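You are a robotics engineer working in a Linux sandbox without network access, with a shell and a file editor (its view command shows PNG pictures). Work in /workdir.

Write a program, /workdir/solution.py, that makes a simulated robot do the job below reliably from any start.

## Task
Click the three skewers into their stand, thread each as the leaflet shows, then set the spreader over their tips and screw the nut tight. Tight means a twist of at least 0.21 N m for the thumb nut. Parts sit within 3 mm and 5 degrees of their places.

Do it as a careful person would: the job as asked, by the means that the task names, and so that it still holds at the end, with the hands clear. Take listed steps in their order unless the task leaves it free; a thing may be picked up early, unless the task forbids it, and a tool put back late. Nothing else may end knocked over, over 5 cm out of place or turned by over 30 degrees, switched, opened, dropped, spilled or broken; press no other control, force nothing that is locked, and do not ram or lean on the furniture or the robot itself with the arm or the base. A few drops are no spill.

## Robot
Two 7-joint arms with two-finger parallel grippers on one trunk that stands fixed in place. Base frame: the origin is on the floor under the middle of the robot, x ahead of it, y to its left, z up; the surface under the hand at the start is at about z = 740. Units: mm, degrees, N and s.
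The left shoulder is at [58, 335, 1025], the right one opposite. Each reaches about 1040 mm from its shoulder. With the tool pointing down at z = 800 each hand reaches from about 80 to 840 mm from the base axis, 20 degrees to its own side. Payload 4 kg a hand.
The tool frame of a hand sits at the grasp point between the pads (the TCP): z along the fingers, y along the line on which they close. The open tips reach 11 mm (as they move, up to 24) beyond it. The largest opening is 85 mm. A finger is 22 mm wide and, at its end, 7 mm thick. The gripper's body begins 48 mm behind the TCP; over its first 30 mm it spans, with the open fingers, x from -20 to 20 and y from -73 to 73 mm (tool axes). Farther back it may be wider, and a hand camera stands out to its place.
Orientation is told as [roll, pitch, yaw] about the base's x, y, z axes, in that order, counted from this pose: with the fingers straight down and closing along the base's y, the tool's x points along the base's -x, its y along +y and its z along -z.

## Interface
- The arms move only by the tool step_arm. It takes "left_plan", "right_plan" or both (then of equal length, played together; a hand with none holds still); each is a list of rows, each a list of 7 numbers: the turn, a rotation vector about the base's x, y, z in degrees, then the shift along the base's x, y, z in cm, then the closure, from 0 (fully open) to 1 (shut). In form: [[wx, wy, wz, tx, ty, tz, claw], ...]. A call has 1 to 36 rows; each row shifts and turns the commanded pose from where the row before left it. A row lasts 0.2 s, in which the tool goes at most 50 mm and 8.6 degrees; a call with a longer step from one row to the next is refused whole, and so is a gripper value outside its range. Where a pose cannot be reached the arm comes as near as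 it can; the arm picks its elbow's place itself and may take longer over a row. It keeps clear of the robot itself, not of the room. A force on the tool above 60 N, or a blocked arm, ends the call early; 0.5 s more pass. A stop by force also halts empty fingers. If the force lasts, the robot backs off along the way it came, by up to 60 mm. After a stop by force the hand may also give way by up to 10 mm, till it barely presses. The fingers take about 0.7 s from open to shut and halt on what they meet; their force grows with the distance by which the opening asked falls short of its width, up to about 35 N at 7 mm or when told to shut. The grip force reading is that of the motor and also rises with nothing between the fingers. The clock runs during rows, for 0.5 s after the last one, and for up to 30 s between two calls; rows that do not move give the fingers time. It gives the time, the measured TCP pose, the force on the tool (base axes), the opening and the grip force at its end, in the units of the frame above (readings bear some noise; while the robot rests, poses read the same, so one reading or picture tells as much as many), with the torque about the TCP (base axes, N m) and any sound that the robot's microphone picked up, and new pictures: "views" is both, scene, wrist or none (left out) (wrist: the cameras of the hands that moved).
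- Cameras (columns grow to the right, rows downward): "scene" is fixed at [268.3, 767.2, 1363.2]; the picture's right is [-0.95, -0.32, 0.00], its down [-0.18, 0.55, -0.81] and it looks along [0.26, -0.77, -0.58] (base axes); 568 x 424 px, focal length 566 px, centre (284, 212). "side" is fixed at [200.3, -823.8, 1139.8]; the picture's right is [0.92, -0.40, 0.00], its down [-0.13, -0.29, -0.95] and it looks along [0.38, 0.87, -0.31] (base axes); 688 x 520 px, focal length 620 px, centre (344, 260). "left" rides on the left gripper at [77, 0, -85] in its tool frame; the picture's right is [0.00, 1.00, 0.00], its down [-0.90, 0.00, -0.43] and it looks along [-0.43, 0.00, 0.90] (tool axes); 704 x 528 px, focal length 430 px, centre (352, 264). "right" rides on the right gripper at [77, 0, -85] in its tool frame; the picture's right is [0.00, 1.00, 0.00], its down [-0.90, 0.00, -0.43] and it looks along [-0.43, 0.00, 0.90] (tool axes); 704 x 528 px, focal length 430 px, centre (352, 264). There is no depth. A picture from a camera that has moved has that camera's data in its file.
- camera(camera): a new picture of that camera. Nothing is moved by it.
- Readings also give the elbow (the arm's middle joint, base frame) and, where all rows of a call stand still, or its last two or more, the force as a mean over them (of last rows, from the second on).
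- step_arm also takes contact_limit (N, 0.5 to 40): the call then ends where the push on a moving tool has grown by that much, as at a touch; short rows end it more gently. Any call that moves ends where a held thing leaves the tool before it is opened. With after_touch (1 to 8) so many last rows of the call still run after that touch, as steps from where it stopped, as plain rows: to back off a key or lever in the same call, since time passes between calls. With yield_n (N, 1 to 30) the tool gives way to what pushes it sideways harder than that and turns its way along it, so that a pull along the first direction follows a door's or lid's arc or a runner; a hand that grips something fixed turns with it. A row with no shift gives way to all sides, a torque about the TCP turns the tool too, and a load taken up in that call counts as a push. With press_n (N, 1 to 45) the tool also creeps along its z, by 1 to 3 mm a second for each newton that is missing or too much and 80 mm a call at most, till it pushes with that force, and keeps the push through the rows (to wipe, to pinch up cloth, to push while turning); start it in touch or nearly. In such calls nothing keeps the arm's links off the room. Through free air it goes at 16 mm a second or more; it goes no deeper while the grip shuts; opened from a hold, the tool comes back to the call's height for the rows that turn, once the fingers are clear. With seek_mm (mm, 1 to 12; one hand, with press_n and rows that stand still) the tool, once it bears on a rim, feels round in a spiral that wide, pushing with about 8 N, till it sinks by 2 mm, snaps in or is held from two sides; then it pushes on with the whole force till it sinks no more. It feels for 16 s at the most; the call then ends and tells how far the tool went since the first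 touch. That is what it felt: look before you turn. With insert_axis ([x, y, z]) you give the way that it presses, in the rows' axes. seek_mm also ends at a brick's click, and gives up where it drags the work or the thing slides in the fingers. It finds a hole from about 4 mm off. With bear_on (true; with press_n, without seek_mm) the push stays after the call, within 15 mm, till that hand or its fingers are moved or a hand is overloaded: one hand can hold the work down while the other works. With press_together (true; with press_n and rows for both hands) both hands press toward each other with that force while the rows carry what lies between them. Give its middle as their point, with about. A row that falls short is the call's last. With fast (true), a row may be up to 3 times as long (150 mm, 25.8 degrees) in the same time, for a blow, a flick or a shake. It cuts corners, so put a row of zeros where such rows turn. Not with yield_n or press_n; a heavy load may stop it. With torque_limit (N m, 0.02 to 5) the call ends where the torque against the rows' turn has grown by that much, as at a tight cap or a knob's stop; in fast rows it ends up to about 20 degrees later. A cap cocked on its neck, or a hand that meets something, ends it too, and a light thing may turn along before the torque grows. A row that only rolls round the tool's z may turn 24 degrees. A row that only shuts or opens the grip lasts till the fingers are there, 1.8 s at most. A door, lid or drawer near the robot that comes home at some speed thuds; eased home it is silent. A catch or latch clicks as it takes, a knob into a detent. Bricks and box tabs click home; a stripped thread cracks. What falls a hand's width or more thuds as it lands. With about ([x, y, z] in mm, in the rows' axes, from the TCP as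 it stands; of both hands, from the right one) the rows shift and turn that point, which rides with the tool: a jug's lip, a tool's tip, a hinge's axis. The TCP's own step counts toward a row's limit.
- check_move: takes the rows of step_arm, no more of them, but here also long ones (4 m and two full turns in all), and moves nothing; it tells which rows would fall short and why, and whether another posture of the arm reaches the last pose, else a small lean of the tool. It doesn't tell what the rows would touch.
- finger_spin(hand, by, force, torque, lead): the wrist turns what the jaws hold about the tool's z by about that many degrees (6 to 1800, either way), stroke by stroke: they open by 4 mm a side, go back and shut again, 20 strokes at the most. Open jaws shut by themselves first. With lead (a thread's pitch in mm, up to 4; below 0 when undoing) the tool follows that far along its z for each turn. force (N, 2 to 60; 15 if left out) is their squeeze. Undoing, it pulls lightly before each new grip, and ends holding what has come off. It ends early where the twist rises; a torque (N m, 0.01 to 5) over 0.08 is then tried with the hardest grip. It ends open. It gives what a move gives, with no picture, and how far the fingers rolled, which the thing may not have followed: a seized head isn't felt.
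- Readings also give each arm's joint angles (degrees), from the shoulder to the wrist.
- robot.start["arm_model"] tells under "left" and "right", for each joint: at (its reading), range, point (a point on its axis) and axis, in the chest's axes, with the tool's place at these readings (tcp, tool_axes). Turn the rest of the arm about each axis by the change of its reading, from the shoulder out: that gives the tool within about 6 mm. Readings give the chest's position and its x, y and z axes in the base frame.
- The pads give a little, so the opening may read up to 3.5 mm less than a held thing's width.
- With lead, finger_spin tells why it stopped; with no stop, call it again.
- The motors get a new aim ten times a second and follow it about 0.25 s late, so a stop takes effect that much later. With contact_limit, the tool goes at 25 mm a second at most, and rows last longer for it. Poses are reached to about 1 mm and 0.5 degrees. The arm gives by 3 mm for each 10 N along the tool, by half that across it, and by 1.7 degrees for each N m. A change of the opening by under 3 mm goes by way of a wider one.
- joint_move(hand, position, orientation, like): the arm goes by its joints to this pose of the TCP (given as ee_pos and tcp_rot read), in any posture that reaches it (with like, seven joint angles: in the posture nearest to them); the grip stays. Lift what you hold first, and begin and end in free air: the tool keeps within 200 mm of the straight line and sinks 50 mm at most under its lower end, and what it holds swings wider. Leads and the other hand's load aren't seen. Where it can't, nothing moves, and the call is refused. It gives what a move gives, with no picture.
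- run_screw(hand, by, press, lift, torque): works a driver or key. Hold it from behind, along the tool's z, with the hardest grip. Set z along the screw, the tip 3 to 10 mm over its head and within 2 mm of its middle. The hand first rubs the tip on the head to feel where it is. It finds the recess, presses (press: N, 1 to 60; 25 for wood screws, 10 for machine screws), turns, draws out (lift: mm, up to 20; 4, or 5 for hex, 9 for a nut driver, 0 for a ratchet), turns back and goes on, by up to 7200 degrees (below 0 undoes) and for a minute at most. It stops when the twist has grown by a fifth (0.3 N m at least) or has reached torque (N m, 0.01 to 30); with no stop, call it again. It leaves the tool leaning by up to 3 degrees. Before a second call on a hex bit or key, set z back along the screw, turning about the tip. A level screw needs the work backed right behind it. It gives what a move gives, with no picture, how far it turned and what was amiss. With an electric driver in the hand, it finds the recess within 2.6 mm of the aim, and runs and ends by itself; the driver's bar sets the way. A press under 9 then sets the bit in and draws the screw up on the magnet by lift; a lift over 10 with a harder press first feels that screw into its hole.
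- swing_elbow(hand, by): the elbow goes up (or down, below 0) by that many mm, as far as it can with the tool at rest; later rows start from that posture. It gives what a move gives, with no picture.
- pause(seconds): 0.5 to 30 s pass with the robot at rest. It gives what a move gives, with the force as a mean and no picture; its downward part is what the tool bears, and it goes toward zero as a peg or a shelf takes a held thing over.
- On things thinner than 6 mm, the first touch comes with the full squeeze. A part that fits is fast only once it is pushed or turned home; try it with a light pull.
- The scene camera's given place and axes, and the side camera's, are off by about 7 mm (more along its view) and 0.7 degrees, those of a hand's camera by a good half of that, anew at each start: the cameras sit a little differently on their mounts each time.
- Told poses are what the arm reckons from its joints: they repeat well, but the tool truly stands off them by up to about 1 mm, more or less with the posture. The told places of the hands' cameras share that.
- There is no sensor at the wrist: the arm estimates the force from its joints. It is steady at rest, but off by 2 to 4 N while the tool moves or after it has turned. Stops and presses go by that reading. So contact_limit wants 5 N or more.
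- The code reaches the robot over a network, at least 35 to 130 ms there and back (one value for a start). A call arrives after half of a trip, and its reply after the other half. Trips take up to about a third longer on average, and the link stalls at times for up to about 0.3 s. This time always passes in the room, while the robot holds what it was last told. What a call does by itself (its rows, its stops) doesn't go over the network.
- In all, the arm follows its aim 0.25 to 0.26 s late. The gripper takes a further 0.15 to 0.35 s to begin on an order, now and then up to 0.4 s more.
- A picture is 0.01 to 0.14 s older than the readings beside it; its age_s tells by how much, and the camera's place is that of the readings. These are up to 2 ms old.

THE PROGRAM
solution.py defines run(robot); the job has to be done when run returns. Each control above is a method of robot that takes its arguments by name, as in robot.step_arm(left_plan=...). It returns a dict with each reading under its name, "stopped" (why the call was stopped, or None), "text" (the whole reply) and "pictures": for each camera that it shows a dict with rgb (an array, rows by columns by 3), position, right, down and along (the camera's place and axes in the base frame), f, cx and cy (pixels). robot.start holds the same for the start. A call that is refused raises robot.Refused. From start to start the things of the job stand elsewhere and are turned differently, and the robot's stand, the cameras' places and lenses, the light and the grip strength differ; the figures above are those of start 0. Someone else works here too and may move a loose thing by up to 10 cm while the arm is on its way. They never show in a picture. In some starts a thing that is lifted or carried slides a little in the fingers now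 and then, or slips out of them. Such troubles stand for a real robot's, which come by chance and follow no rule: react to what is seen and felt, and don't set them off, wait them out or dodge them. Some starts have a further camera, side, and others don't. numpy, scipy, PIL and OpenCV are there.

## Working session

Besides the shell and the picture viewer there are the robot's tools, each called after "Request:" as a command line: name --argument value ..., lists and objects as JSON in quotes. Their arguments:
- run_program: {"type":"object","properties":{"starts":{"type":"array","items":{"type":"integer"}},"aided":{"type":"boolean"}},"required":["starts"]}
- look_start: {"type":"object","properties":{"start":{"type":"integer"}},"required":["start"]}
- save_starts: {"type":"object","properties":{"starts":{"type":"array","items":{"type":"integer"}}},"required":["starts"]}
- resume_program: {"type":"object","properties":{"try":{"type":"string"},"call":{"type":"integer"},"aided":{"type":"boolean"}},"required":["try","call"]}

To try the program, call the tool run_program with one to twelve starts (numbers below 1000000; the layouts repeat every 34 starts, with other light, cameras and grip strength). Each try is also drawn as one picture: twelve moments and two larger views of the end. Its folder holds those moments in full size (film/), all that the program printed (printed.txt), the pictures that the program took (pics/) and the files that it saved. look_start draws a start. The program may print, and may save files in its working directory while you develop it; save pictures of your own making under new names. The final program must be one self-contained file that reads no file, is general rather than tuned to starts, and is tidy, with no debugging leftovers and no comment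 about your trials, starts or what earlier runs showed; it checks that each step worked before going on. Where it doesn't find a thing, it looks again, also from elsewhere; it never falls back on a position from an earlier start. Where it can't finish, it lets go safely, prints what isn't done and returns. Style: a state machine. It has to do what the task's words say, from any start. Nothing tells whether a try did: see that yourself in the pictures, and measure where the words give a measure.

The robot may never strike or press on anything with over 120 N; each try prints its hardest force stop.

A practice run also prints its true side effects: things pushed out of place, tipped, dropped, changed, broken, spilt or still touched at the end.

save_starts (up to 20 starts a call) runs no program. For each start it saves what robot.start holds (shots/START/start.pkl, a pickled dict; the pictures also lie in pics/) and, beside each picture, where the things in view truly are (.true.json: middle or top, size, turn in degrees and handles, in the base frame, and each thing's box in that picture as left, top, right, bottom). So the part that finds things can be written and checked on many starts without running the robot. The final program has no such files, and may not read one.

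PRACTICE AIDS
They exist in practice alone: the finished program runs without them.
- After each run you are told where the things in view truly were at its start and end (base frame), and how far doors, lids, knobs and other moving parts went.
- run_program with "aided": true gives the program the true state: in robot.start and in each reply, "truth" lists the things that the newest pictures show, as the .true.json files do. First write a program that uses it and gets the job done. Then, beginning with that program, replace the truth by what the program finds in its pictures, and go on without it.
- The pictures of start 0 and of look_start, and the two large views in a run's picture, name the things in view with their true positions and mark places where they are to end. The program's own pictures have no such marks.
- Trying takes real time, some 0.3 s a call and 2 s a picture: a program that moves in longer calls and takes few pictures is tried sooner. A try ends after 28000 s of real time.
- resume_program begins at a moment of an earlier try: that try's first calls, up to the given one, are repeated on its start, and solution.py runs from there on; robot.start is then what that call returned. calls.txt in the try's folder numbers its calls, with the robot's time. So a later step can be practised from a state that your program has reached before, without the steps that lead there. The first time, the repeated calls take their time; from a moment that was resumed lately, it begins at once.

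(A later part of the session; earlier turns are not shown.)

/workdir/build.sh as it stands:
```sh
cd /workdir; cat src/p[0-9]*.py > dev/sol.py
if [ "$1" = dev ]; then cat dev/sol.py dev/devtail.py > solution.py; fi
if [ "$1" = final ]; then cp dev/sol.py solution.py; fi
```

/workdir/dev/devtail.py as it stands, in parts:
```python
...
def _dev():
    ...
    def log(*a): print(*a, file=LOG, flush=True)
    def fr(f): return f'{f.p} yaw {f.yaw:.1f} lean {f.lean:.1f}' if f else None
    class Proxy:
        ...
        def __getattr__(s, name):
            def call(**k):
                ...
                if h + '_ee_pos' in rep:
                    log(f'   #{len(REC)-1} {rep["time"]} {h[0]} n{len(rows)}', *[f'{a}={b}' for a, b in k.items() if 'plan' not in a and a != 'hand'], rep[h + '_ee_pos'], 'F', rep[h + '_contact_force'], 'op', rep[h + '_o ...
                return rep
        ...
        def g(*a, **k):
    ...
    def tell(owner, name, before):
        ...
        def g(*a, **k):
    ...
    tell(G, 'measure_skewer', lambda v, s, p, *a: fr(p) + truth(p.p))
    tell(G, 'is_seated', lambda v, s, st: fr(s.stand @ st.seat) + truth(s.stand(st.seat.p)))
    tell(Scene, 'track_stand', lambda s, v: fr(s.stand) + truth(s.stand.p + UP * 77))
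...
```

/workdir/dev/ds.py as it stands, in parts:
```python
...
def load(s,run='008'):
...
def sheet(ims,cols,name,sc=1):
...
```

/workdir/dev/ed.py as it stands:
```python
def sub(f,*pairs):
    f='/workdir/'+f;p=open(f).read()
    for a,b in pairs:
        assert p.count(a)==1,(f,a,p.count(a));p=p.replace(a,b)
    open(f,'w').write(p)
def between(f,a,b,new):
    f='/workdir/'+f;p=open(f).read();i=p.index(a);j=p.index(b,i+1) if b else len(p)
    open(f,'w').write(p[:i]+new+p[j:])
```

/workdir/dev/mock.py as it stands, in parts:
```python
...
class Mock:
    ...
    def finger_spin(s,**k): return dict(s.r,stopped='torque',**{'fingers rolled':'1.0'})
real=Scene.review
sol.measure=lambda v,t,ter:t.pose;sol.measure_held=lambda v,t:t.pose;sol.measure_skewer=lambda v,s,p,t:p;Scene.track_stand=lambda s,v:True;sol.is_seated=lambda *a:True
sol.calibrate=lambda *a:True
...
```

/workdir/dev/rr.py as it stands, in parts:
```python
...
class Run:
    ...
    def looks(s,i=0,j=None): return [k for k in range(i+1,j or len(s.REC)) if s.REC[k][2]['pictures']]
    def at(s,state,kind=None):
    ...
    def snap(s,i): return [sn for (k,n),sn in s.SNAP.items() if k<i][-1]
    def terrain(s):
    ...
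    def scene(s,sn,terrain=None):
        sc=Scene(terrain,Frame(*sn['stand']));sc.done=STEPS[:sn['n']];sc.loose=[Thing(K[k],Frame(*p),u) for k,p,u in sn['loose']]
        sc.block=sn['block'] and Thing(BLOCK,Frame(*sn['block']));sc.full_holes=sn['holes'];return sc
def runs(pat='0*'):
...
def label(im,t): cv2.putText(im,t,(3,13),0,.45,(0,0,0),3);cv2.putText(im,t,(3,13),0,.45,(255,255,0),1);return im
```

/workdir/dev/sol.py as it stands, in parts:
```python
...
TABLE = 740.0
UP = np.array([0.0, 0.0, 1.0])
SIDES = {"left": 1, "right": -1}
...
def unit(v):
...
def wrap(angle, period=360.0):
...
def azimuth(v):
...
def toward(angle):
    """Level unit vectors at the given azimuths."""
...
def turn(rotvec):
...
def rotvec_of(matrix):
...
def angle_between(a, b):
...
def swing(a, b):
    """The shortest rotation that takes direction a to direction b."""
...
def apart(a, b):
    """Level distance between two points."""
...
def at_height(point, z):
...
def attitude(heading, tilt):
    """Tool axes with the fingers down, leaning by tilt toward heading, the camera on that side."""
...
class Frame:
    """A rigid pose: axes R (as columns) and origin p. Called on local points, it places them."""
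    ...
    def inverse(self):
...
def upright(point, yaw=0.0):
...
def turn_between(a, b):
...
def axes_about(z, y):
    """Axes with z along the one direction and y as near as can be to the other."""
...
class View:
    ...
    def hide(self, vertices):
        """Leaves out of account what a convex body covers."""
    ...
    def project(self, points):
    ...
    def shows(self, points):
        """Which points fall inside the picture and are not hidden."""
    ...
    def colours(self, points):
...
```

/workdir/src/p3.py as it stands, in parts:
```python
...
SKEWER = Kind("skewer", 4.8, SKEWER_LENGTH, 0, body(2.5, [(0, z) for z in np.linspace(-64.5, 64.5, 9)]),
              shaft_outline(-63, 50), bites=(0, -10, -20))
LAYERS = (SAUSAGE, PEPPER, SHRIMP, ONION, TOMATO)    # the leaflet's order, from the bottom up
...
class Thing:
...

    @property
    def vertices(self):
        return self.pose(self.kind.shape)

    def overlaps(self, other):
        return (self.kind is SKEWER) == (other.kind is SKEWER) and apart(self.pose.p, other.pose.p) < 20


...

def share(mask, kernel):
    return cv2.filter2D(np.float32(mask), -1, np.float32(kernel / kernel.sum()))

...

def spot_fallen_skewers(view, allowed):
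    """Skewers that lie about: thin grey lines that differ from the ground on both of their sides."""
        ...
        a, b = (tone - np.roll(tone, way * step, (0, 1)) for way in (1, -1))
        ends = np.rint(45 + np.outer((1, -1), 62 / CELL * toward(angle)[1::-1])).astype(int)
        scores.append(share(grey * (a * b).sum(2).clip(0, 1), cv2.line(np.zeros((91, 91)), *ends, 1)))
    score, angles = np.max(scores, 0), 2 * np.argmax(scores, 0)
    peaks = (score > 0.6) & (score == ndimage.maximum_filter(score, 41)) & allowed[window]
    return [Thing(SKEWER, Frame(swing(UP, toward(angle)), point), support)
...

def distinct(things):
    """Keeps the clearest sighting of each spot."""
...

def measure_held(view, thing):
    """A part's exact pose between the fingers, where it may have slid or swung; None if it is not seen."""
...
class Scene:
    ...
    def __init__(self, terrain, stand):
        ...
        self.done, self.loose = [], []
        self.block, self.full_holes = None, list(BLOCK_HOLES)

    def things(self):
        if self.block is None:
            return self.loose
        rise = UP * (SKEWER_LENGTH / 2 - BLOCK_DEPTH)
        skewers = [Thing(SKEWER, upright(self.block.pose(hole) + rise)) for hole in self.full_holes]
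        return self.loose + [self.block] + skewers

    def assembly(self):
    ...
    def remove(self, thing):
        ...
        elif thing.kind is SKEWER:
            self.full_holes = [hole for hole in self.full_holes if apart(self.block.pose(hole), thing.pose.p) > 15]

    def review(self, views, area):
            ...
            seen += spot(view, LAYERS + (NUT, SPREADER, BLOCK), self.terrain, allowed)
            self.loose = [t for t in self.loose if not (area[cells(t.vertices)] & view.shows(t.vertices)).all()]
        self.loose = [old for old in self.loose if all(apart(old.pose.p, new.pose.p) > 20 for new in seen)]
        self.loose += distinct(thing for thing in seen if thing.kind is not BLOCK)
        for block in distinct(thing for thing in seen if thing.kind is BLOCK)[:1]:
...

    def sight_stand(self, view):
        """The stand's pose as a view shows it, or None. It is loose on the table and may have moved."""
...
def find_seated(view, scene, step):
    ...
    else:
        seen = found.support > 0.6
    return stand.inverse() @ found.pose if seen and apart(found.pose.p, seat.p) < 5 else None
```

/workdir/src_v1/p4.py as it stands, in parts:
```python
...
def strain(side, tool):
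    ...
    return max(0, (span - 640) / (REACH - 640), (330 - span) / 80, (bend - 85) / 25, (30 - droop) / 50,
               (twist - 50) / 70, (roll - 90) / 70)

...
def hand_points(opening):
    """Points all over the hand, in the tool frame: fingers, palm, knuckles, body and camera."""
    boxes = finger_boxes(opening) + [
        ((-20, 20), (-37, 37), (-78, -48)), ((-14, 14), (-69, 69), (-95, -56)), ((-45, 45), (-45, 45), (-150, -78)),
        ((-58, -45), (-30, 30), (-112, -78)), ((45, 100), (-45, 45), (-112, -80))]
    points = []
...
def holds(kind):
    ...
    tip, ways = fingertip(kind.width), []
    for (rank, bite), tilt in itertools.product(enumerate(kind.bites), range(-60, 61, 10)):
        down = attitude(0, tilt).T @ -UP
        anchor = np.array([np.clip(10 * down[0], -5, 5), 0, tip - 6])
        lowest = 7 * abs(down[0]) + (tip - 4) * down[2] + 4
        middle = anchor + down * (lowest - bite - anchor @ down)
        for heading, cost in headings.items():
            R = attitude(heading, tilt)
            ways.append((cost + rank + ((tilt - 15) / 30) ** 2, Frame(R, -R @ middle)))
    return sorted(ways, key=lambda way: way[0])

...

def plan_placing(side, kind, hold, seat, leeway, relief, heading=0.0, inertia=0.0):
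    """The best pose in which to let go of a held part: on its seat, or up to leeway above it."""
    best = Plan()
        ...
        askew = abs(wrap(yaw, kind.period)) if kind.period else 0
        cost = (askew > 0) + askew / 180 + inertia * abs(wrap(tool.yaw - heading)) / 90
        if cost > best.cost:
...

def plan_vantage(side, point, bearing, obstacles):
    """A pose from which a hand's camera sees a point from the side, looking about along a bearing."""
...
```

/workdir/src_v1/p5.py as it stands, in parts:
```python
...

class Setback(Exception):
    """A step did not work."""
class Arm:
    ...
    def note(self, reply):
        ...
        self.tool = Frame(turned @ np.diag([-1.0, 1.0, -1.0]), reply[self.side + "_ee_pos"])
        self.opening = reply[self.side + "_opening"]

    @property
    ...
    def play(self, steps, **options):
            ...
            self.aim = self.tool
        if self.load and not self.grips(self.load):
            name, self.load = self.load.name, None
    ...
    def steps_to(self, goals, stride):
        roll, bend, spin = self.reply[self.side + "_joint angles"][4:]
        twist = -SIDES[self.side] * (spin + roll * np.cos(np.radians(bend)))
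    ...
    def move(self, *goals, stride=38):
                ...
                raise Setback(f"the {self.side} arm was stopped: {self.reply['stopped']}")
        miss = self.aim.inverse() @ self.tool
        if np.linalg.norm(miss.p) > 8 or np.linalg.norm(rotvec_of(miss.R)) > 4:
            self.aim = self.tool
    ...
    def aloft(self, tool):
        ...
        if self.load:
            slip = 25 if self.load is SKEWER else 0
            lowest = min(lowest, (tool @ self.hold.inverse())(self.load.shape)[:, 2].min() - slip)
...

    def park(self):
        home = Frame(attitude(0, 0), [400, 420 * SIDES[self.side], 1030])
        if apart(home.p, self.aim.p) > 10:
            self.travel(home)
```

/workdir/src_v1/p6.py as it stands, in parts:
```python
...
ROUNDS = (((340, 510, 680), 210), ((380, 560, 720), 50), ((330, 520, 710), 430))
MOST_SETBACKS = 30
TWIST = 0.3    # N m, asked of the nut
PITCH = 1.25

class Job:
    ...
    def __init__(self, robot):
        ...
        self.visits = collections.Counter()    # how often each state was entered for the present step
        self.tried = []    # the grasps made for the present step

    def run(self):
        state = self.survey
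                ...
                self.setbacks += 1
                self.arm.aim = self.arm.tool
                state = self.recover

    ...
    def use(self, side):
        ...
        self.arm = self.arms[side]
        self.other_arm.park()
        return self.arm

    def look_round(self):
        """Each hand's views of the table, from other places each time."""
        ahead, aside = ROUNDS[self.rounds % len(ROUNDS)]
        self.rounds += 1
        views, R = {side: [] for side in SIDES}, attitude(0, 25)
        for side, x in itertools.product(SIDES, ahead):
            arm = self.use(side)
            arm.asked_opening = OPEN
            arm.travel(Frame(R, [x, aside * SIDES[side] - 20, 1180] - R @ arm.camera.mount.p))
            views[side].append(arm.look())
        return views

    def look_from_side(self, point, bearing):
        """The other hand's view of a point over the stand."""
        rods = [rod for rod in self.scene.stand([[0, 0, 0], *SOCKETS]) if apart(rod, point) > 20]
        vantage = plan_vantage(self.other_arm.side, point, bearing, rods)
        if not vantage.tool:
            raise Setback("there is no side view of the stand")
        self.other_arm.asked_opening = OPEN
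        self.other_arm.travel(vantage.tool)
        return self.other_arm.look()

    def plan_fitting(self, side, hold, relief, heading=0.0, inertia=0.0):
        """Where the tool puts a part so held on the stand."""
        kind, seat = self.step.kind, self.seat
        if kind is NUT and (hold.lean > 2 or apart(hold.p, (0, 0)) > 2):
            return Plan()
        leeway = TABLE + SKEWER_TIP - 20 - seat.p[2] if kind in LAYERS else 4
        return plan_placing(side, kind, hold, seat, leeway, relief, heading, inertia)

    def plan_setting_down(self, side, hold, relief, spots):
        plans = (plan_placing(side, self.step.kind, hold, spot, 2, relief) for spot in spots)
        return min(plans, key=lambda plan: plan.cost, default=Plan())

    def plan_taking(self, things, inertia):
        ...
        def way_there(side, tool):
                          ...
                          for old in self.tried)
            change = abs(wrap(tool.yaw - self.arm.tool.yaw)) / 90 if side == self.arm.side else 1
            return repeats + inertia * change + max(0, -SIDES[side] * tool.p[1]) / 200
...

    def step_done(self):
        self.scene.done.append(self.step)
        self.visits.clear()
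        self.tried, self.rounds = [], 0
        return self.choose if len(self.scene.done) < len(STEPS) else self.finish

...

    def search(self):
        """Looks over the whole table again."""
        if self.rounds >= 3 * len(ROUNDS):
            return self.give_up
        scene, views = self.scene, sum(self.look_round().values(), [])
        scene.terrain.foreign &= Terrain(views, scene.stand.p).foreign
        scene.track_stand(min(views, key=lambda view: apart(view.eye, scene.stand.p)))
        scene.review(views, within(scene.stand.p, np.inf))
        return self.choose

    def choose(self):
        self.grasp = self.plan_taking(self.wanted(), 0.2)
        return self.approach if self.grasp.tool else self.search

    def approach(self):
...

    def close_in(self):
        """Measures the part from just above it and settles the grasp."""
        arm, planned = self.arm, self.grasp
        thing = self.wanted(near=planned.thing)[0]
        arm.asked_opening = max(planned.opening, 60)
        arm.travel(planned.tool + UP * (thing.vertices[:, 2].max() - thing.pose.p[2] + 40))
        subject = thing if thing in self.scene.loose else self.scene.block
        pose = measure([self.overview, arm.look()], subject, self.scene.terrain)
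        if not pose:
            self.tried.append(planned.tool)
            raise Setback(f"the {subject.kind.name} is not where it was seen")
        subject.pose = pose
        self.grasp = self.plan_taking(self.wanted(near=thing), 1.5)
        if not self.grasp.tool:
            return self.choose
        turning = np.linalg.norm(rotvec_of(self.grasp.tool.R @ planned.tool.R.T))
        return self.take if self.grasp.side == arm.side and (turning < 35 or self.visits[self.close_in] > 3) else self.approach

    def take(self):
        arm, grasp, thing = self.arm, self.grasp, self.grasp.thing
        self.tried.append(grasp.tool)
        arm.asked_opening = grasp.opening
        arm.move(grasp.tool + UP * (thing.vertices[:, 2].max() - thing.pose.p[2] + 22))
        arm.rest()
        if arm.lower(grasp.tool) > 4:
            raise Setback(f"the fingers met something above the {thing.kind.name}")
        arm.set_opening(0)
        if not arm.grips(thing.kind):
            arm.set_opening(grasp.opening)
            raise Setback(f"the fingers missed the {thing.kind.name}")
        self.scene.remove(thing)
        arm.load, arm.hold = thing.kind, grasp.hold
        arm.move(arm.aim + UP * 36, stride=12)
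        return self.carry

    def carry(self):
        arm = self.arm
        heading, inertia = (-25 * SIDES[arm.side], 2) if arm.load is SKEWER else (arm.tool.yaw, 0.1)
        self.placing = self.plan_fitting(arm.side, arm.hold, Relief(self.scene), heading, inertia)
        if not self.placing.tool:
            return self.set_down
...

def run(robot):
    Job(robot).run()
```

```bash
cd /workdir/dev && python - <<'E'
from ed import *
sub('src/p3.py',('''        ends = np.rint(45 + np.outer((1, -1), 62 / CELL * toward(angle)[1::-1])).astype(int)
        scores.append(share(grey * (a * b).sum(2).clip(0, 1), cv2.line(np.zeros((91, 91)), *ends, 1)))
''','''        ridge = grey * (a * b).sum(2).clip(0, 1)
        scores.append(share(ridge, bar(angle, 62)) - share(ridge, bar(angle, 100, 72)))
'''),("score > 0.6) & (score == ndimage.maximum_filter(score, 41))","score > 0.62) & (score == ndimage.maximum_filter(score, 41))"),
('''def share(mask, kernel):''','''def bar(angle, radius, hollow=0.0):
    """The cells of a disc that lie on the line through its middle at this azimuth."""
    cover = disc(radius, hollow)
    offsets = np.indices(cover.shape).transpose(1, 2, 0) - len(cover) // 2
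    return cover * (abs(offsets @ toward(angle + 90)[:2]) <= 0.5)


def share(mask, kernel):'''),
('''def measure_held(view, thing):''','''def measure_fallen(views, thing, terrain):
    """A fallen skewer's pose from two close views, each of which gives a plane that holds it; or None."""
    middle, level = thing.pose.p, unit(at_height(thing.pose.axis, 0))
    axes, normals = axes_about(level, UP), []
    starts = [Frame(turn(UP * yaw) @ axes, middle + shift * axes[:, 0]) for yaw in (0, -4, 4) for shift in range(-9, 10, 3)]
    for view in views:
        seen = best_fit([view], SKEWER.outline, starts, [5, 0.01, 0.01, 0.01, 4, 0.01], 2.5, axes)
        if seen.support < 0.5:
            return None
        normals.append(unit(np.cross(seen.pose.p - view.eye, seen.pose.axis)))
    sides = [normal @ view.eye for normal, view in zip(normals, views)]
    ends = np.array([np.linalg.solve([*normals, level], [*sides, level @ middle + along]) for along in (-58, 58)])
    floor = TABLE + terrain.ground[cells(ends)] + 2.5
    ends[:, 2] = np.where(ends[:, 2] < floor + 5, floor, ends[:, 2])
    guesses = [Frame(swing(UP, axis), ends.mean(0) + axis * shift)
               for axis in unit(ends - ends[::-1]) for shift in np.arange(-18, 18, 0.75)]
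    found = max((fit(views, ends_outline, guess, [0.3] * 6, (0.8, 0.5)) for guess in guesses), key=lambda f: f.support)
    return found.pose if found.support > 0.45 else None


def measure_held(view, thing):'''),
("self.block, self.full_holes = None, list(BLOCK_HOLES)","self.block, self.full_holes = None, {0, 1, 2}"),
('''    def things(self):
        if self.block is None:
            return self.loose
        rise = UP * (SKEWER_LENGTH / 2 - BLOCK_DEPTH)
        skewers = [Thing(SKEWER, upright(self.block.pose(hole) + rise)) for hole in self.full_holes]
        return self.loose + [self.block] + skewers
''','''    def skewer_in(self, hole):
        return Thing(SKEWER, upright(self.block.pose(BLOCK_HOLES[hole]) + UP * (SKEWER_LENGTH / 2 - BLOCK_DEPTH)))

    def things(self):
        return self.loose + ([self.block, *map(self.skewer_in, self.full_holes)] if self.block else [])
'''),
("            self.full_holes = [hole for hole in self.full_holes if apart(self.block.pose(hole), thing.pose.p) > 15]","            self.full_holes = {hole for hole in self.full_holes if not thing.overlaps(self.skewer_in(hole))}"),
('''            self.loose = [t for t in self.loose if not (area[cells(t.vertices)] & view.shows(t.vertices)).all()]
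        self.loose = [old for old in self.loose if all(apart(old.pose.p, new.pose.p) > 20 for new in seen)]
''','''            if self.block and len(self.done) + len(self.full_holes) < 3:
                seen += self.stray_skewers(view, allowed)
            self.loose = [t for t in self.loose if not (area[cells(t.vertices)] & view.shows(t.vertices)).all()]
        self.loose = [old for old in self.loose if not any(old.overlaps(new) for new in seen)]
'''),
('''    def sight_stand(self, view):''','''    def stray_skewers(self, view, allowed):
        """Notes skewers that have slipped back into the block, and gives those that lie about."""
        for hole in range(3):
            pose = self.skewer_in(hole).pose
            standing = best_fit([view], shaft_outline(-38, 50), [pose], [2, 2, 0.01, 2, 2, 0.01], 3)
            if standing.support > 0.7 and angle_between(view.eye - pose.p, UP) > 15:
                self.full_holes.add(hole)
        for hole in self.full_holes:
            view.hide(self.skewer_in(hole).vertices)
        return spot_fallen_skewers(view, cv2.erode(np.uint8(allowed & within(self.stand.p, 330)), disc(6)) > 0)

    def sight_stand(self, view):'''),
("shaft_outline(-63, 50), bites=(0, -10, -20))","shaft_outline(-44, 46), bites=(0, -10, -20, 12, -30, 24))"))
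sub('dev/rr.py',("sc.full_holes=sn['holes']","sc.full_holes={h if np.ndim(h)==0 else int(h[0]/42+1) for h in sn['holes']}"))
E
sh ../build.sh; cat > t27.py <<'E'
from dset import *
r=Run(171);ter=r.terrain()
V=[r.view(i) for i in (51,58,r.at('check')[1][0]+2)]
sc=r.scene(r.snap(90),ter)
T=sc.stray_skewers(V[0],~ter.foreign);print([(t.pose.p,t.support) for t in T])
ff=sol.fit;S=[]
def spy(*a,**k):
    f=ff(*a,**k)
    if a[1] is ends_outline: S.append(f.support)
    return f
sol.fit=spy
for vs in ([V[0],V[2]],[V[1],V[2]]):
    S.clear();p=measure_fallen(vs,T[0],ter);print(p and (p.p,p.axis),S and (max(S[:48]),max(S[48:])))
v=V[2];k=2.6;im=draw(v,ends_outline,p,k);im=draw(v,SKEWER.outline,p,k,im);sheet([cropat(im,v.project(p.p)*k,540)],1,'a')
P=[];N=[]
for r in runs('009'):
    for j,i in enumerate(r.looks()[:(60 if r.name=='171' else 6)]):
        if 6<=j<25: continue
        v=r.view(i);sc=r.scene(r.snap(max(i,20)))
        for h in range(3):
            p=sc.skewer_in(h).pose
            if angle_between(v.eye-p.p,UP)>15 and v.shows(p(SKEWER.shape)).all(): (P if j<6 else N).append(best_fit([v],shaft_outline(-38,50),[p],[2,2,.01,2,2,.01],3).support)
print(len(P),np.percentile(P,[0,10,30,50]),len(N),np.percentile(N,[50,90,100]))
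E
python t27.py
```

```text
[(array([544.5, 122.5, 748. ]), np.float32(0.99835753))]
(array([530.54, 125.86, 744.75]), array([ 0.99, -0.15,  0.05])) (np.float64(0.5811946612815568), np.float64(0.5305901991596484))
(array([531.22, 123.75, 755.01]), array([ 0.98, -0.16,  0.13])) (np.float64(0.7812495810294247), np.float64(0.7447250092043332))
29 [0.41 0.57 0.75 0.84] 15 [0.18 0.31 0.34]
```

View /workdir/view/a.png

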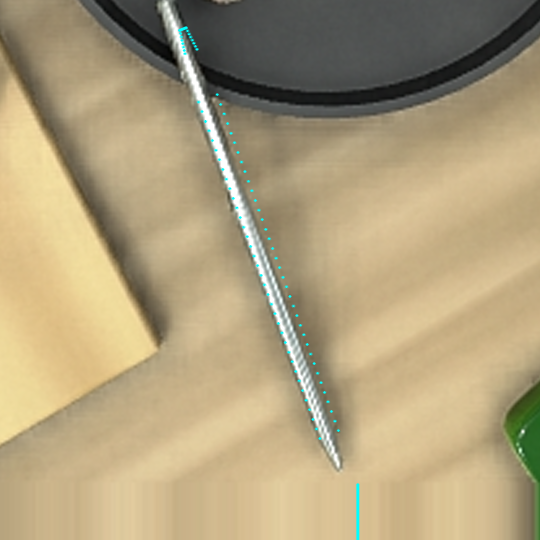

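```bash
cd /workdir/dev && python - <<'E'
from ed import *
between('src/p3.py','def spot_fallen_skewers','def distinct','''def ridges(view, points, step):
    """How far each point of a grid is grey and stands out from the two that lie a step to its sides."""
    light, red, yellow = view.colours(points).transpose(2, 0, 1)
    grey = view.shows(points) * ((0.18 - np.maximum(abs(yellow), abs(red))) / 0.06).clip(0, 1)
    tone = np.dstack([np.log(light + 20) / 0.25, red / 0.2, yellow / 0.1])
    a, b = (tone - np.roll(tone, way * np.int32(np.rint(step)), (0, 1)) for way in (1, -1))
    return grey * (a * b).sum(2).clip(0, 1)


def spot_fallen_skewers(view, allowed):
    """Skewers that lie about: thin grey lines of the right length."""
    window = window_of(view, allowed)
    level, scores = GRID[window] + UP * 8, []
    for angle in range(0, 180, 3):
        ridge = ridges(view, level, 6 / CELL * toward(angle + 90)[:2])
        scores.append(share(ridge, bar(angle, 62)) - share(ridge, bar(angle, 100, 72)))
    score, angles = np.max(scores, 0), 3 * np.argmax(scores, 0)
    peaks = (score > 0.6) & (score == ndimage.maximum_filter(score, 41)) & allowed[window]
    return [Thing(SKEWER, Frame(swing(UP, toward(angle)), point), support)
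            for point, angle, support in zip(level[peaks], angles[peaks], score[peaks])]


''')
between('src/p3.py','def measure_fallen','def measure_held','''def trace_rod(view, pose):
    """Follows a lying skewer's grey line near a pose. Gives its two ends, on that level, and their widths."""
    along, across = np.arange(-100, 100, 0.5), np.arange(-20, 20, 0.5)
    strips = [pose.p + along[:, None, None] * toward(angle) + across[:, None] * toward(angle + 90)
              for angle in azimuth(pose.axis) + np.arange(-9, 9.1, 0.5)]
    marks = np.array([ridges(view, strip, (0, 11)) for strip in strips])
    score = ndimage.uniform_filter1d(marks[:, abs(along) < 55].mean(1), 7)[:, 12:-12]
    best, column = np.unravel_index(score.argmax(), score.shape)
    strip, mark = (a[best][:, column + 5:column + 20] for a in (strips, marks))
    width = mark.sum(1) / 2
    runs = ndimage.label(ndimage.binary_closing(width > 0.7, np.ones(14)))[0]
    rows = np.flatnonzero(runs == 1 + np.bincount(runs, minlength=2)[1:].argmax())
    if len(rows) < 160:
        return None
    centres = (strip * mark[..., None]).sum(1)[rows] / (2 * width[rows, None] + 1e-9)
    slope, origin = np.polyfit(rows, centres, 1, w=width[rows])
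    return origin + rows[[0, -1], None] * slope, np.array([width[rows[:14]].mean(), width[rows[-14:]].mean()])


def measure_fallen(views, thing, terrain):
    """A fallen skewer's pose from a view from aside and one from above; None if it is not there."""
    traces = [trace_rod(view, thing.pose) for view in views]
    if not all(traces):
        return None
    (aside, above), eyes = (ends - view.eye for (ends, _), view in zip(traces, views)), [view.eye for view in views]
    normal = np.cross(*aside)
    heights = eyes[1][2] + above[:, 2] * (normal @ (eyes[0] - eyes[1])) / (above @ normal)
    floor = TABLE + terrain.ground[cells(eyes[1] + above)] + 2.5
    heights = np.where(heights > floor + 6, heights - 1.5, floor)
    foot, point = (eyes[1] + above * ((heights - eyes[1][2]) / above[:, 2])[:, None])[np.argsort(-traces[0][1] - traces[1][1])]
    fits = abs(np.linalg.norm(point - foot) - SKEWER_LENGTH) < 25
    return Frame(swing(UP, point - foot), (foot + point) / 2) if fits else None


''')
sub('src/p3.py',("standing.support > 0.7 and","standing.support > 0.6 and"))
E
sh ../build.sh; cat > t27.py <<'E'
from dset import *
r=Run(171);ter=r.terrain()
V=[r.view(i) for i in (51,58,r.at('check')[1][0]+2,49,56,102)]
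sc=r.scene(r.snap(90),ter)
t0=time.time();T=sc.stray_skewers(V[0],~ter.foreign);print([(t.pose.p,t.support) for t in T],time.time()-t0)
for v in V: x=trace_rod(v,T[0].pose);print(x and (x[0].ravel(),x[1]))
for vs in ([V[0],V[2]],[V[1],V[2]],[V[1],V[0]]):
    p=measure_fallen(vs,T[0],ter);print(p and (p.p,p.axis))
E
python t27.py; python - <<'E'
from ed import *
between('src/p3.py','def ends_outline','def shrimp_outline','')
E
```

```text
[(array([540. , 122.5, 748. ]), np.float32(0.9982812))] 2.6147301197052
(array([607.01, 110.95, 748.  , 476.88, 133.07, 748.  ]), array([4.61, 3.39], dtype=float32))
(array([611.03, 121.98, 748.  , 479.09, 126.13, 748.  ]), array([2.29, 4.35], dtype=float32))
(array([608.05, 114.52, 748.  , 479.28, 132.35, 748.  ]), array([2.4 , 2.93], dtype=float32))
(array([596.28, 113.48, 748.  , 473.8 , 132.83, 748.  ]), array([6.16, 3.34], dtype=float32))
(array([596.02, 122.47, 748.  , 475.57, 125.89, 748.  ]), array([3.8 , 3.47], dtype=float32))
(array([621.97, 113.11, 748.  , 477.95, 129.97, 748.  ]), array([3.16, 3.64], dtype=float32))
(array([542.47, 123.25, 753.4 ]), array([-0.98,  0.15, -0.16]))
(array([542.48, 123.5 , 749.49]), array([ 0.98, -0.14,  0.1 ]))
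(array([540.65, 122.53, 750.09]), array([ 0.98, -0.15,  0.12]))
```

```bash
cd /workdir/dev && python - <<'E'
from ed import *
sub('src/p4.py',("(twist - 50) / 70,","(twist - 40) / 115,"),
('''    """Points all over the hand, in the tool frame: fingers, palm, knuckles, body and camera."""''','''    """Points all over the hand, in the tool frame: fingers, palm, knuckles, body, camera and wrist."""'''),
("((45, 100), (-45, 45), (-112, -80))]","((45, 100), (-45, 45), (-112, -80)), ((-48, 48), (-40, 40), (-300, -295))]"),
('''    for (rank, bite), tilt in itertools.product(enumerate(kind.bites), range(-60, 61, 10)):
        down = attitude(0, tilt).T @ -UP
        anchor = np.array([np.clip(10 * down[0], -5, 5), 0, tip - 6])
        lowest = 7 * abs(down[0]) + (tip - 4) * down[2] + 4
        middle = anchor + down * (lowest - bite - anchor @ down)
        for heading, cost in headings.items():
            R = attitude(heading, tilt)
            ways.append((cost + rank + ((tilt - 15) / 30) ** 2, Frame(R, -R @ middle)))
''','''    for (rank, bite), tilt in itertools.product(enumerate(kind.bites), range(-60, 91 if kind is SKEWER else 61, 10)):
        ahead, _, down = attitude(0, tilt) * [[1], [1], [-1]]
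        foremost, lowest = (7 * abs(way[0]) + (tip - 4) * way[2] + 4 for way in (ahead, down))
        places = {0: ahead @ [np.clip(10 * down[0], -5, 5), 0, tip - 6]}
        if kind is SKEWER and tilt >= 50:    # lying down, it is only reached by the very edge of the pads
            places.update({1: foremost - 6, 2: foremost - 3.2})
        for (heading, cost), (risk, place) in itertools.product(headings.items(), places.items()):
            R, middle = attitude(heading, tilt), place * ahead + (lowest - bite) * down
            ways.append((cost + rank + risk + ((tilt - 15) / 30) ** 2, Frame(R, -R @ middle)))
'''),
("def plan_placing(side, kind, hold, seat, leeway, relief, heading=0.0, inertia=0.0):\n    \"\"\"The best pose in which to let go of a held part: on its seat, or up to leeway above it.\"\"\"",
'''def plan_placing(side, kind, hold, seat, leeway, relief, like=None, inertia=0.0):
    """The best pose in which to let go of a held part: on its seat, or up to leeway above it.

    inertia is the cost of a quarter turn away from the pose like.
    """'''),
("inertia * abs(wrap(tool.yaw - heading)) / 90","(inertia * turn_between(tool, like) / 90 if like else 0)"))
between('src/p4.py','def plan_vantage',None,'''def plan_vantage(side, point, bearing, rods):
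    """A pose from which a hand's camera sees a point from the side, about along a bearing and past these rods."""
    best = Plan()
    for heading in np.arange(0, -121, -5) * SIDES[side]:
        R = attitude(heading + 180, -15)
        tool = Frame(R, point - 320 * attitude(heading, 50)[:, 2] - R @ [77, 0, -85])
        in_line = sum(max(0, 1 - abs(np.cross(toward(heading), rod - point)[2]) / 20) for rod in rods)
        cost = effort(side, tool) / 2 + (wrap(heading - bearing, 180) / 25) ** 2 + 3 * in_line
        best = Plan(cost, tool) if cost < best.cost else best
    return best
''')
sub('src/p5.py',('''class Setback(Exception):''','''HOME = np.array([480.0, 430.0, 1010.0])    # of the left hand; the right one's lies opposite
EASY_POSTURE = [-13, 19, 0, 90, 0, 71, 13]    # joint angles at home, with the elbow straight up


class Setback(Exception):'''),
('''        self.opening = reply[self.side + "_opening"]
''','''        self.opening, self.joints = reply[self.side + "_opening"], reply[self.side + "_joint angles"]
'''),
('''self.reply[self.side + "_joint angles"][4:]''','self.joints[4:]'),
('''        miss = self.aim.inverse() @ self.tool
        if np.linalg.norm(miss.p) > 8 or np.linalg.norm(rotvec_of(miss.R)) > 4:''','''        if np.linalg.norm(self.aim.p - self.tool.p) > 8 or turn_between(self.aim, self.tool) > 4:'''),
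("slip = 25 if","slip = 30 if"))
between('src/p5.py','    def park',None,'''    def park(self):
        """Goes home, and there unwinds the elbow if it has wandered."""
        home = Frame(attitude(0, 0), HOME * [1, SIDES[self.side], 1])
        if apart(home.p, self.aim.p) < 10 and turn_between(home, self.aim) < 5:
            return
        try:
            self.travel(home)
        finally:
            if not self.load and self.tool.p[2] > ALOFT + 80 and abs(self.joints[2]) > 20:
                self.unwind(home)

    def unwind(self, home):
        with contextlib.suppress(self.robot.Refused):
            self.note(self.robot.joint_move(hand=self.side, position=home.p.tolist(), orientation=[0, 0, 180], like=EASY_POSTURE))
            self.aim = self.tool
''')
sub('src/p6.py',
('''        self.other_arm.park()
        return self.arm
''','''        self.other_arm.park()
        if abs(self.arm.joints[2]) > 70:
            self.arm.park()
        return self.arm
'''))
between('src/p6.py','    def look_round','    def plan_setting_down','''    def look_round(self):
        """Each free hand's views of the table, from other places each time."""
        ahead, aside = ROUNDS[self.rounds % len(ROUNDS)]
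        self.rounds += 1
        self.park()
        views, R = collections.defaultdict(list), attitude(0, 25)
        for arm in (arm for arm in self.arms.values() if not arm.load):
            arm.asked_opening = OPEN
            for x in ahead:
                arm.travel(Frame(R, [x, aside * SIDES[arm.side] - 20, 1180] - R @ arm.camera.mount.p))
                views[arm.side].append(arm.look())
            arm.park()
        return views

    def look_from_side(self, point, bearing=70):
        """The other hand's view of a point over the stand."""
        rods = [*self.scene.stand([[0, 0, 0], *SOCKETS]), *(t.pose.p for t in self.scene.things() if t.kind is SKEWER)]
        vantage = plan_vantage(self.other_arm.side, point, bearing, [rod for rod in rods if apart(rod, point) > 20])
        if not vantage.tool:
            raise Setback("there is no side view of the stand")
        self.other_arm.asked_opening = OPEN
        self.other_arm.travel(vantage.tool)
        return self.other_arm.look()

    def plan_fitting(self, side, hold, relief, like=None, inertia=0.0):
        """Where the tool puts a part so held on the stand."""
        kind, seat = self.step.kind, self.seat
        if kind is NUT and (hold.lean > 2.5 or apart(hold.p, (0, 0)) > 2):
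            return Plan()
        leeway = TABLE + SKEWER_TIP - 20 - seat.p[2] if kind in LAYERS else 4
        return plan_placing(side, kind, hold, seat, leeway, relief, like, inertia)

''')
sub('src/p6.py',
("    def look_round(self):","    def park(self):\n        self.other_arm.park()\n        self.arm.park()\n\n    def look_round(self):"),
("change = abs(wrap(tool.yaw - self.arm.tool.yaw)) / 90 if","change = turn_between(tool, self.arm.tool) / 90 if"),
('''    def step_done(self):
        self.scene.done.append(self.step)
        self.visits.clear()
        self.tried, self.rounds = [], 0
''','''    def step_done(self, pose):
        self.scene.done.append(Step(self.step.kind, upright(self.step.seat.p, pose.yaw), self.step.socket))
        self.visits.clear()
        self.tried, self.rounds, self.placing, self.fastened = [], 0, None, False
'''),
('''        self.tried = []    # the grasps made for the present step
''','''        self.tried = []    # the grasps made for the present step
        self.fastened = False    # whether its skewer has clicked, or its nut has stood the twist
'''))
between('src/p6.py','    def search','    def choose','''    def search(self):
        """Looks over the whole table again."""
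        if self.rounds >= 4 * len(ROUNDS):
            return self.give_up
        scene, views = self.scene, sum(self.look_round().values(), [])
        if not any(scene.track_stand(view) for view in sorted(views, key=lambda view: apart(view.eye, scene.stand.p))):
            return self.search
        scene.terrain.foreign &= Terrain(views, scene.stand.p).foreign
        scene.review(views, within(scene.stand.p, np.inf))
        if not self.arm.load:
            return self.choose
        return self.carry if self.visits[self.search] % 2 or self.arm.load is SKEWER else self.set_down

''')
between('src/p6.py','    def close_in','def run(robot)','''    def close_in(self):
        """Measures the part from just above it and settles the grasp."""
        arm, planned = self.arm, self.grasp
        thing = self.wanted(near=planned.thing)[0]
        arm.asked_opening = max(planned.opening, 60)
        arm.travel(planned.tool + UP * (thing.rise + 40))
        subject = thing if thing in self.scene.loose else self.scene.block
        gauge = measure_fallen if subject.kind is SKEWER else measure
        pose = gauge([self.overview, arm.look()], subject, self.scene.terrain)
        if not pose:
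            self.tried.append(planned.tool)
            raise Setback(f"the {subject.kind.name} is not where it was seen")
        subject.pose = pose
        self.grasp = self.plan_taking(self.wanted(near=thing), 1.5)
        if not self.grasp.tool:
            return self.choose
        as_planned = self.grasp.side == arm.side and turn_between(self.grasp.tool, planned.tool) < 35
        return self.take if as_planned or subject.kind is SKEWER or self.visits[self.close_in] > 3 else self.approach

    def take(self):
        arm, grasp, thing = self.use(self.grasp.side), self.grasp, self.grasp.thing
        self.tried.append(grasp.tool)
        above = grasp.tool + UP * (thing.rise + 22)
        arm.asked_opening = grasp.opening
        (arm.move if apart(above.p, arm.aim.p) < 30 and turn_between(above, arm.aim) < 35 else arm.travel)(above)
        if arm.lower(grasp.tool) > 4:
            raise Setback(f"the fingers met something above the {thing.kind.name}")
        arm.set_opening(0)
        self.scene.remove(thing)
        if not arm.grips(thing.kind):
            arm.set_opening(grasp.opening)
            raise Setback(f"the fingers missed the {thing.kind.name}")
        arm.load, arm.hold = thing.kind, grasp.hold
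        arm.move(arm.aim + UP * 36, stride=12)
        return self.carry

    def carry(self):
        """Brings the held part high over its place, with the hand's camera facing the stand."""
        arm = self.arm
        easy = Frame(attitude(-25 * SIDES[arm.side], 25), self.seat.p)
        like, inertia = (easy, 2) if arm.load is SKEWER else (arm.tool, 0.1)
        self.placing = self.plan_fitting(arm.side, arm.hold, Relief(self.scene), like, inertia)
        if not self.placing.tool:
            return self.set_down
        arm.travel(arm.aloft(self.placing.tool if self.placing.tool.lean < STEEPEST_LOOK else easy))
        return self.align

    def align(self):
        """Measures the held part and the stand in one picture, and brings the one over the other."""
        arm, kind, view = self.arm, self.step.kind, self.arm.look()
        if kind is not SKEWER:
            pose = measure_held(view, arm.held)
            if not pose:
                return self.set_down
            arm.hold = pose.inverse() @ arm.tool
        view.hide(arm.held.vertices)
        if not self.scene.track_stand(view):
            raise Setback("the stand is not in sight")
        before = self.placing.tool
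        self.placing = self.plan_fitting(arm.side, arm.hold, Relief(self.scene), before, 5)
        if not self.placing.tool:
            return self.set_down
        arm.travel(arm.aloft(self.placing.tool))
        if apart(self.placing.tool.p, before.p) > 8 and self.placing.tool.lean < STEEPEST_LOOK:
            return self.align
        return {SKEWER: self.click_in, SPREADER: self.set_spreader, NUT: self.start_nut}.get(kind, self.thread)

    def click_in(self):
        """Sets the skewer plumb over its socket, as the other hand sees it, and pushes it home."""
        arm = self.arm
        if arm.lower(self.placing.tool + UP * 90) > 5:
            raise Setback("the skewer met something above its socket")
        view = self.look_from_side(at_height(self.seat.p, TABLE + 110), azimuth(arm.tool.R[:, 1]))
        pose = measure_skewer(view, self.scene, arm.held.pose, arm.tool)
        if pose:
            arm.hold = pose.inverse() @ arm.tool
        home = upright(self.seat.p, arm.held.pose.yaw) @ arm.hold
        arm.move(home + UP * 70)
        arm.lower(home + UP * -12)
        if not arm.heard("snap"):
            arm.feel_in()
        if not arm.heard("snap"):
            raise Setback("the skewer did not click in")
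        self.fastened = True
        arm.let_go()
        return self.check

    def thread(self):
        arm = self.arm
        arm.lower(self.placing.tool)
        if arm.held.pose.p[2] > TABLE + SKEWER_TIP - 14:
            raise Setback(f"the {arm.load.name} did not go onto its skewer")
        arm.let_go()
        return self.check

    def set_spreader(self):
        arm = self.arm
        if arm.lower(self.placing.tool + UP * -4) > 6.5:
            arm.feel_in()
        if arm.held.pose.p[2] > self.seat.p[2] + 3:
            raise Setback("the spreader did not go over the tips")
        arm.let_go()
        return self.check

    def start_nut(self):
        arm = self.arm
        arm.travel(arm.aloft(self.placing.tool))
        arm.lower(self.placing.tool + UP * 4)
        if arm.load and abs(arm.held.pose.p[2] - NUT.height / 2 - TABLE - STUD_TOP) > 6:
            raise Setback("the nut did not come to rest on the stud")
        arm.load = None
        return self.tighten

    def tighten(self):
        """Screws the nut on until it stands the asked twist without turning."""
        arm = self.arm
        arm.note(self.robot.finger_spin(hand=arm.side, by=1080, lead=PITCH, torque=TWIST))
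        arm.aim, arm.asked_opening = arm.tool, arm.opening
        self.fastened = "torque" in str(arm.reply["stopped"]) and abs(float(arm.reply["fingers rolled"])) < 15
        if not self.fastened and self.visits[self.tighten] % 8 == 0:
            raise Setback("the nut does not get tight")
        return self.check if self.fastened else self.tighten

    def check(self):
        """Draws the hand off and looks whether the part sits in its place."""
        arm, kind = self.arm, self.step.kind
        arm.move(arm.raised(arm.aim + UP * 30))
        arm.asked_opening = OPEN
        if kind in (SPREADER, NUT):
            return self.inspect
        pose = find_seated((self.other_arm if kind is SKEWER else arm).look(), self.scene, self.step)
        return self.step_done(pose) if pose else self.inspect

    def inspect(self):
        """Looks at the part's place from the side. A part that slipped may have landed there, too."""
        kind = self.step.kind
        self.arm.park()
        sightings = (find_seated(self.look_from_side(self.seat.p, bearing), self.scene, self.step) for bearing in (60, 120))
        pose = next(filter(None, sightings), None)
        if not pose:
            self.placing, self.fastened = None, False
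            return self.search
        if self.fastened or kind not in (SKEWER, NUT):
            return self.step_done(pose)
        self.other_arm.park()
        if kind is NUT:
            self.arm.asked_opening = NUT.width + 20
            return self.start_nut
        self.grasp = self.plan_taking([Thing(SKEWER, self.scene.stand @ pose)], 0)
        return self.take if self.grasp.tool else self.give_up

    def set_down(self):
        """Puts the held part upright on a free spot, or else back where it was, to take it afresh."""
        arm, scene = self.use(self.arm.side), self.scene
        relief = Relief(scene)
        spots = free_spots(scene, relief, arm.load) if arm.load is not SKEWER else []
        tool = self.plan_setting_down(arm.side, arm.hold, relief, spots).tool or self.grasp.tool
        arm.travel(tool + UP * 60)
        arm.lower(tool)
        thing, self.placing = arm.held, None
        arm.let_go()
        arm.move(arm.raised(arm.aim))
        scene.loose.append(thing)
        return self.choose

    def recover(self):
        """Backs off upward after a setback and looks afresh."""
        arm = self.arm
        if not arm.load and arm.opening > arm.asked_opening + 2:
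            arm.set_opening(min(arm.opening + RELEASE, OPEN))
        arm.move(arm.raised(arm.aim), stride=20)
        if not self.scene:
            return self.survey
        return self.inspect if self.placing and self.placing.tool and not arm.load else self.search

    def give_up(self):
        """Puts down what is held, clears the hands away and tells what is left to do."""
        for action in (self.set_down, self.park) if self.arm.load else (self.park,):
            with contextlib.suppress(Setback, self.robot.Refused):
                action()
        left = collections.Counter(step.kind.name for step in STEPS[len(self.scene.done) if self.scene else 0:])
        print("Not done:", ", ".join(f"{name} ({count})" for name, count in left.items()))

    def finish(self):
        with contextlib.suppress(Setback, self.robot.Refused):
            self.park()
        print("The skewers are threaded, the spreader is on and the nut is tight.")


''')
sub('src/p6.py',("                self.arm.aim = self.arm.tool\n","                for arm in self.arms.values():\n                    arm.aim = arm.tool\n"),
("def look_from_side(self, point, bearing=70):","def look_from_side(self, point, bearing):"))
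sub('src/p3.py',('''        seen = found.support > 0.6
''','''        seen = found.support > 0.55 and abs(found.pose.p[2] - seat.p[2]) < 4
'''))
sub('dev/devtail.py',("    tell(G, 'is_seated',","    tell(G, 'measure_fallen', lambda v, t, ter: f'{fr(t.pose)} s{t.support:.2f}')\n    tell(G, 'trace_rod', lambda v, p: '')\n    tell(G, 'find_seated',"),
("np.int32(rep[h + '_joint angles'][4:])","np.int32(rep[h + '_joint angles'])"),
("f'{f.p} yaw {f.yaw:.1f} lean {f.lean:.1f}' if f","f'{f.p} yaw {f.yaw:.1f} lean {f.lean:.1f}' + f' to {azimuth(f.axis):.0f}' * int(f.lean > 5) if f"))
sub('dev/mock.py',("sol.is_seated=lambda *a:True","sol.find_seated=lambda v,s,st:st.seat"))
E
sh ../build.sh; python mock.py 4 -v
```

```text
Traceback (most recent call last):
  File "/workdir/dev/mock.py", line 34, in <module>
    t0=time.time();job.run();print(n,'cpu %.0f time %.0f calls %d worst %.2f'%(time.time()-t0,m.time,m.calls,m.worst),job.scene.stand.p,job.scene.stand.yaw)
                   ~~~~~~~^^
  File "/workdir/dev/sol.py", line 1248, in run
    state = state() if self.visits[state] <= 25 and self.setbacks <= MOST_SETBACKS else self.give_up()
            ~~~~~^^
  File "/workdir/dev/sol.py", line 1401, in close_in
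    arm.travel(planned.tool + UP * (thing.rise + 40))
                                    ^^^^^^^^^^
AttributeError: 'Thing' object has no attribute 'rise'
```

```bash
cd /workdir/dev && python - <<'E'
from ed import *
sub('src/p3.py',('''    def overlaps(self, other):''','''    @property
    def rise(self):
        """How far the top lies over the middle."""
        return self.vertices[:, 2].max() - self.pose.p[2]

    def overlaps(self, other):'''))
sub('src/p5.py',("if self.load and not self.grips(self.load):","if self.load and self.opening < 2.5:"))
sub('src/p6.py',("MOST_SETBACKS = 30\n","MOST_SETBACKS = 30\nSTEEPEST_LOOK = 45    # a hand that leans more than this does not see the stand beneath it\n"))
E
sh ../build.sh; python mock.py 4 -v; cat > t28.py <<'E'
from dset import *
import types
r=Run(int(sys.argv[1]));ter=r.terrain();sc=r.scene(r.snap(20),ter);sc.done=STEPS[:2];sc.full_holes=set()
rob=types.SimpleNamespace(start=r.REC[0][2]);job=Job(rob);job.scene=sc;print(sc.stand.p)
rng=np.random.default_rng(1);rel=Relief(sc);n=0
while n<24:
    a=n*15;p=sc.stand.p+rng.uniform(90,220)*toward(rng.uniform(0,360));p[2]=TABLE+2.5+ter.ground[cells(p)]
    t=Thing(SKEWER,Frame(swing(UP,toward(a)),p))
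    if rel.lift(t.vertices)>.6: continue
    n+=1;sc.loose.append(t);t0=time.time();g=job.plan_taking([t],.2);sc.loose.remove(t)
    if not g.tool: print(a,np.int32(p),'none');continue
    q=job.plan_fitting(g.side,g.hold,rel,Frame(attitude(-25*SIDES[g.side],25),p),2)
    o='left' if g.side=='right' else 'right';w=plan_vantage(o,at_height(job.seat.p,850),azimuth(q.tool.R[:,1]),[x for x in sc.stand([[0,0,0],*SOCKETS[:2]])])
    print(a,np.int32(p),g.side[0],'c%.1f h%.0f lean%.0f op%.0f'%(g.cost,wrap(g.tool.yaw+180),g.tool.lean,g.opening),'> c%.1f h%.0f t%.0f z%.0f strain %.2f'%(q.cost,wrap(q.tool.yaw+180),q.tool.lean,q.tool.p[2],strain(g.side,q.tool)),'obs h%.0f c%.1f'%(w.tool.yaw,w.cost),'%.0fs'%(time.time()-t0))
E
python t28.py 171
```

```text
ske[772 135] l c0.5 h150 t20 o26 > c2.2 h75 z812 | ske[774  93] l c0.2 h150 t20 o26 > c0.2 h150 z812 | ske[775  51] l c0.3 h-180 t30 o26 > c0.7 h150 z812 | 
sau[424 168] l c0.5 h-158 t4 o26 > c0.5 h180 z815 | sau[530 334] l c0.6 h-118 t7 o26 > c0.5 h180 z815 | sau[608 220] l c1.1 h163 t22 o26 > c0.5 h180 z815 | 
pep[626 315] l c0.2 h158 t10 o26 > c0.2 h180 z811 | pep[453 310] l c0.5 h159 t0 o26 > c0.3 h120 z813 | pep[682 329] l c4.9 h-106 t3 o18 > c0.6 h-120 z805 | 
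shr[ 481 -122] l c0.8 h-168 t10 o26 > c0.1 h180 z815 | shr[705 -64] l c0.8 h109 t30 o26 > c0.2 h120 z806 | shr[ 617 -205] r c3.6 h178 t10 o12 > c1.8 h180 z815 | 
oni[671 224] l c0.0 h152 t10 o26 > c0.0 h180 z818 | oni[481  49] l c0.1 h154 t9 o26 > c0.0 h120 z818 | oni[455 -27] r c0.1 h-146 t10 o26 > c0.0 h-120 z818 | 
tom[415  69] l c0.1 h90 t10 o26 > c0.1 h150 z837 | tom[ 738 -173] r c0.1 h180 t20 o26 > c0.1 h-165 z837 | tom[551 -96] r c0.0 h-165 t10 o26 > c0.0 h-165 z837 | 
spr[753 264] l c0.0 h-180 t20 o26 > c0.0 h180 z876 | nut[ 605 -119] l c3.0 h180 t0 o26 > c0.1 h180 z891 | The skewers are threaded, the spreader is on and the nut is tight.
4 cpu 27 time 580 calls 322 worst 1.00 [628.96  99.52 740.  ] -0.022869878259541565
[628.88  49.96 740.  ]
0 [593 234 748] l c8.2 h0 lean20 op23 > c2.8 h45 t70 z830 strain 0.62 obs h115 c1.4 0s
15 [ 594 -162  748] r c7.4 h15 lean20 op31 > c3.0 h-30 t70 z830 strain 0.76 obs h-105 c1.7 0s
30 [601 208 748] l c9.0 h30 lean20 op31 > c2.7 h45 t70 z850 strain 0.60 obs h115 c1.4 0s
45 [ 657 -118  748] r c9.3 h45 lean10 op31 > c2.9 h-45 t80 z826 strain 0.63 obs h-105 c2.8 0s
60 [ 631 -106  748] r c12.2 h60 lean10 op31 > c2.9 h-45 t80 z814 strain 0.63 obs h-105 c2.8 0s
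75 [ 670 -124  748] r c8.8 h75 lean10 op31 > c2.9 h-45 t80 z826 strain 0.63 obs h-105 c2.8 0s
90 [ 758 -104  748] none
105 [ 596 -120  748] r c8.3 h105 lean40 op17 > c2.1 h-30 t50 z822 strain 0.54 obs h-105 c1.7 0s
120 [446 146 742] l c7.0 h120 lean30 op31 > c2.5 h45 t60 z832 strain 0.57 obs h115 c1.4 0s
135 [777 -80 748] r c9.8 h135 lean20 op31 > c3.0 h-30 t70 z830 strain 0.76 obs h-105 c1.7 0s
150 [572 176 748] r c6.3 h150 lean40 op31 > c2.0 h-15 t50 z834 strain 0.62 obs h-105 c1.3 0s
165 [559 -27 742] r c6.6 h165 lean40 op23 > c1.9 h-15 t50 z844 strain 0.60 obs h-105 c1.3 0s
180 [469 123 742] r c6.3 h-180 lean40 op23 > c2.0 h-15 t50 z834 strain 0.62 obs h-105 c1.3 0s
195 [506 116 742] l c5.5 h-165 lean40 op31 > c2.1 h30 t50 z834 strain 0.54 obs h110 c0.6 0s
210 [528 159 748] l c4.0 h-150 lean40 op31 > c2.1 h30 t50 z834 strain 0.54 obs h110 c0.6 0s
225 [ 662 -163  748] r c7.4 h-135 lean30 op31 > c2.5 h-30 t60 z832 strain 0.66 obs h-105 c1.7 0s
240 [ 640 -142  748] r c5.7 h-120 lean40 op31 > c2.0 h-15 t50 z834 strain 0.62 obs h-105 c1.3 0s
255 [529  57 742] l c7.2 h-105 lean40 op17 > c1.9 h15 t50 z854 strain 0.59 obs h105 c0.3 0s
270 [ 662 -102  748] r c5.1 h-90 lean40 op31 > c2.0 h-15 t50 z834 strain 0.62 obs h-105 c1.3 0s
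285 [571 197 748] l c15.3 h-75 lean0 op17 > c3.9 h30 t90 z811 strain 0.90 obs h110 c0.6 0s
300 [471 -73 742] r c4.5 h-60 lean40 op31 > c2.0 h-15 t50 z834 strain 0.62 obs h-105 c1.3 0s
315 [491  69 742] r c4.9 h-45 lean40 op31 > c2.0 h-15 t50 z834 strain 0.62 obs h-105 c1.3 0s
330 [504 155 742] r c15.7 h-30 lean0 op31 > c3.2 h-45 t90 z799 strain 0.68 obs h-105 c2.8 0s
345 [ 606 -150  748] r c7.4 h-15 lean20 op31 > c3.0 h-30 t70 z830 strain 0.76 obs h-105 c1.7 0s
```

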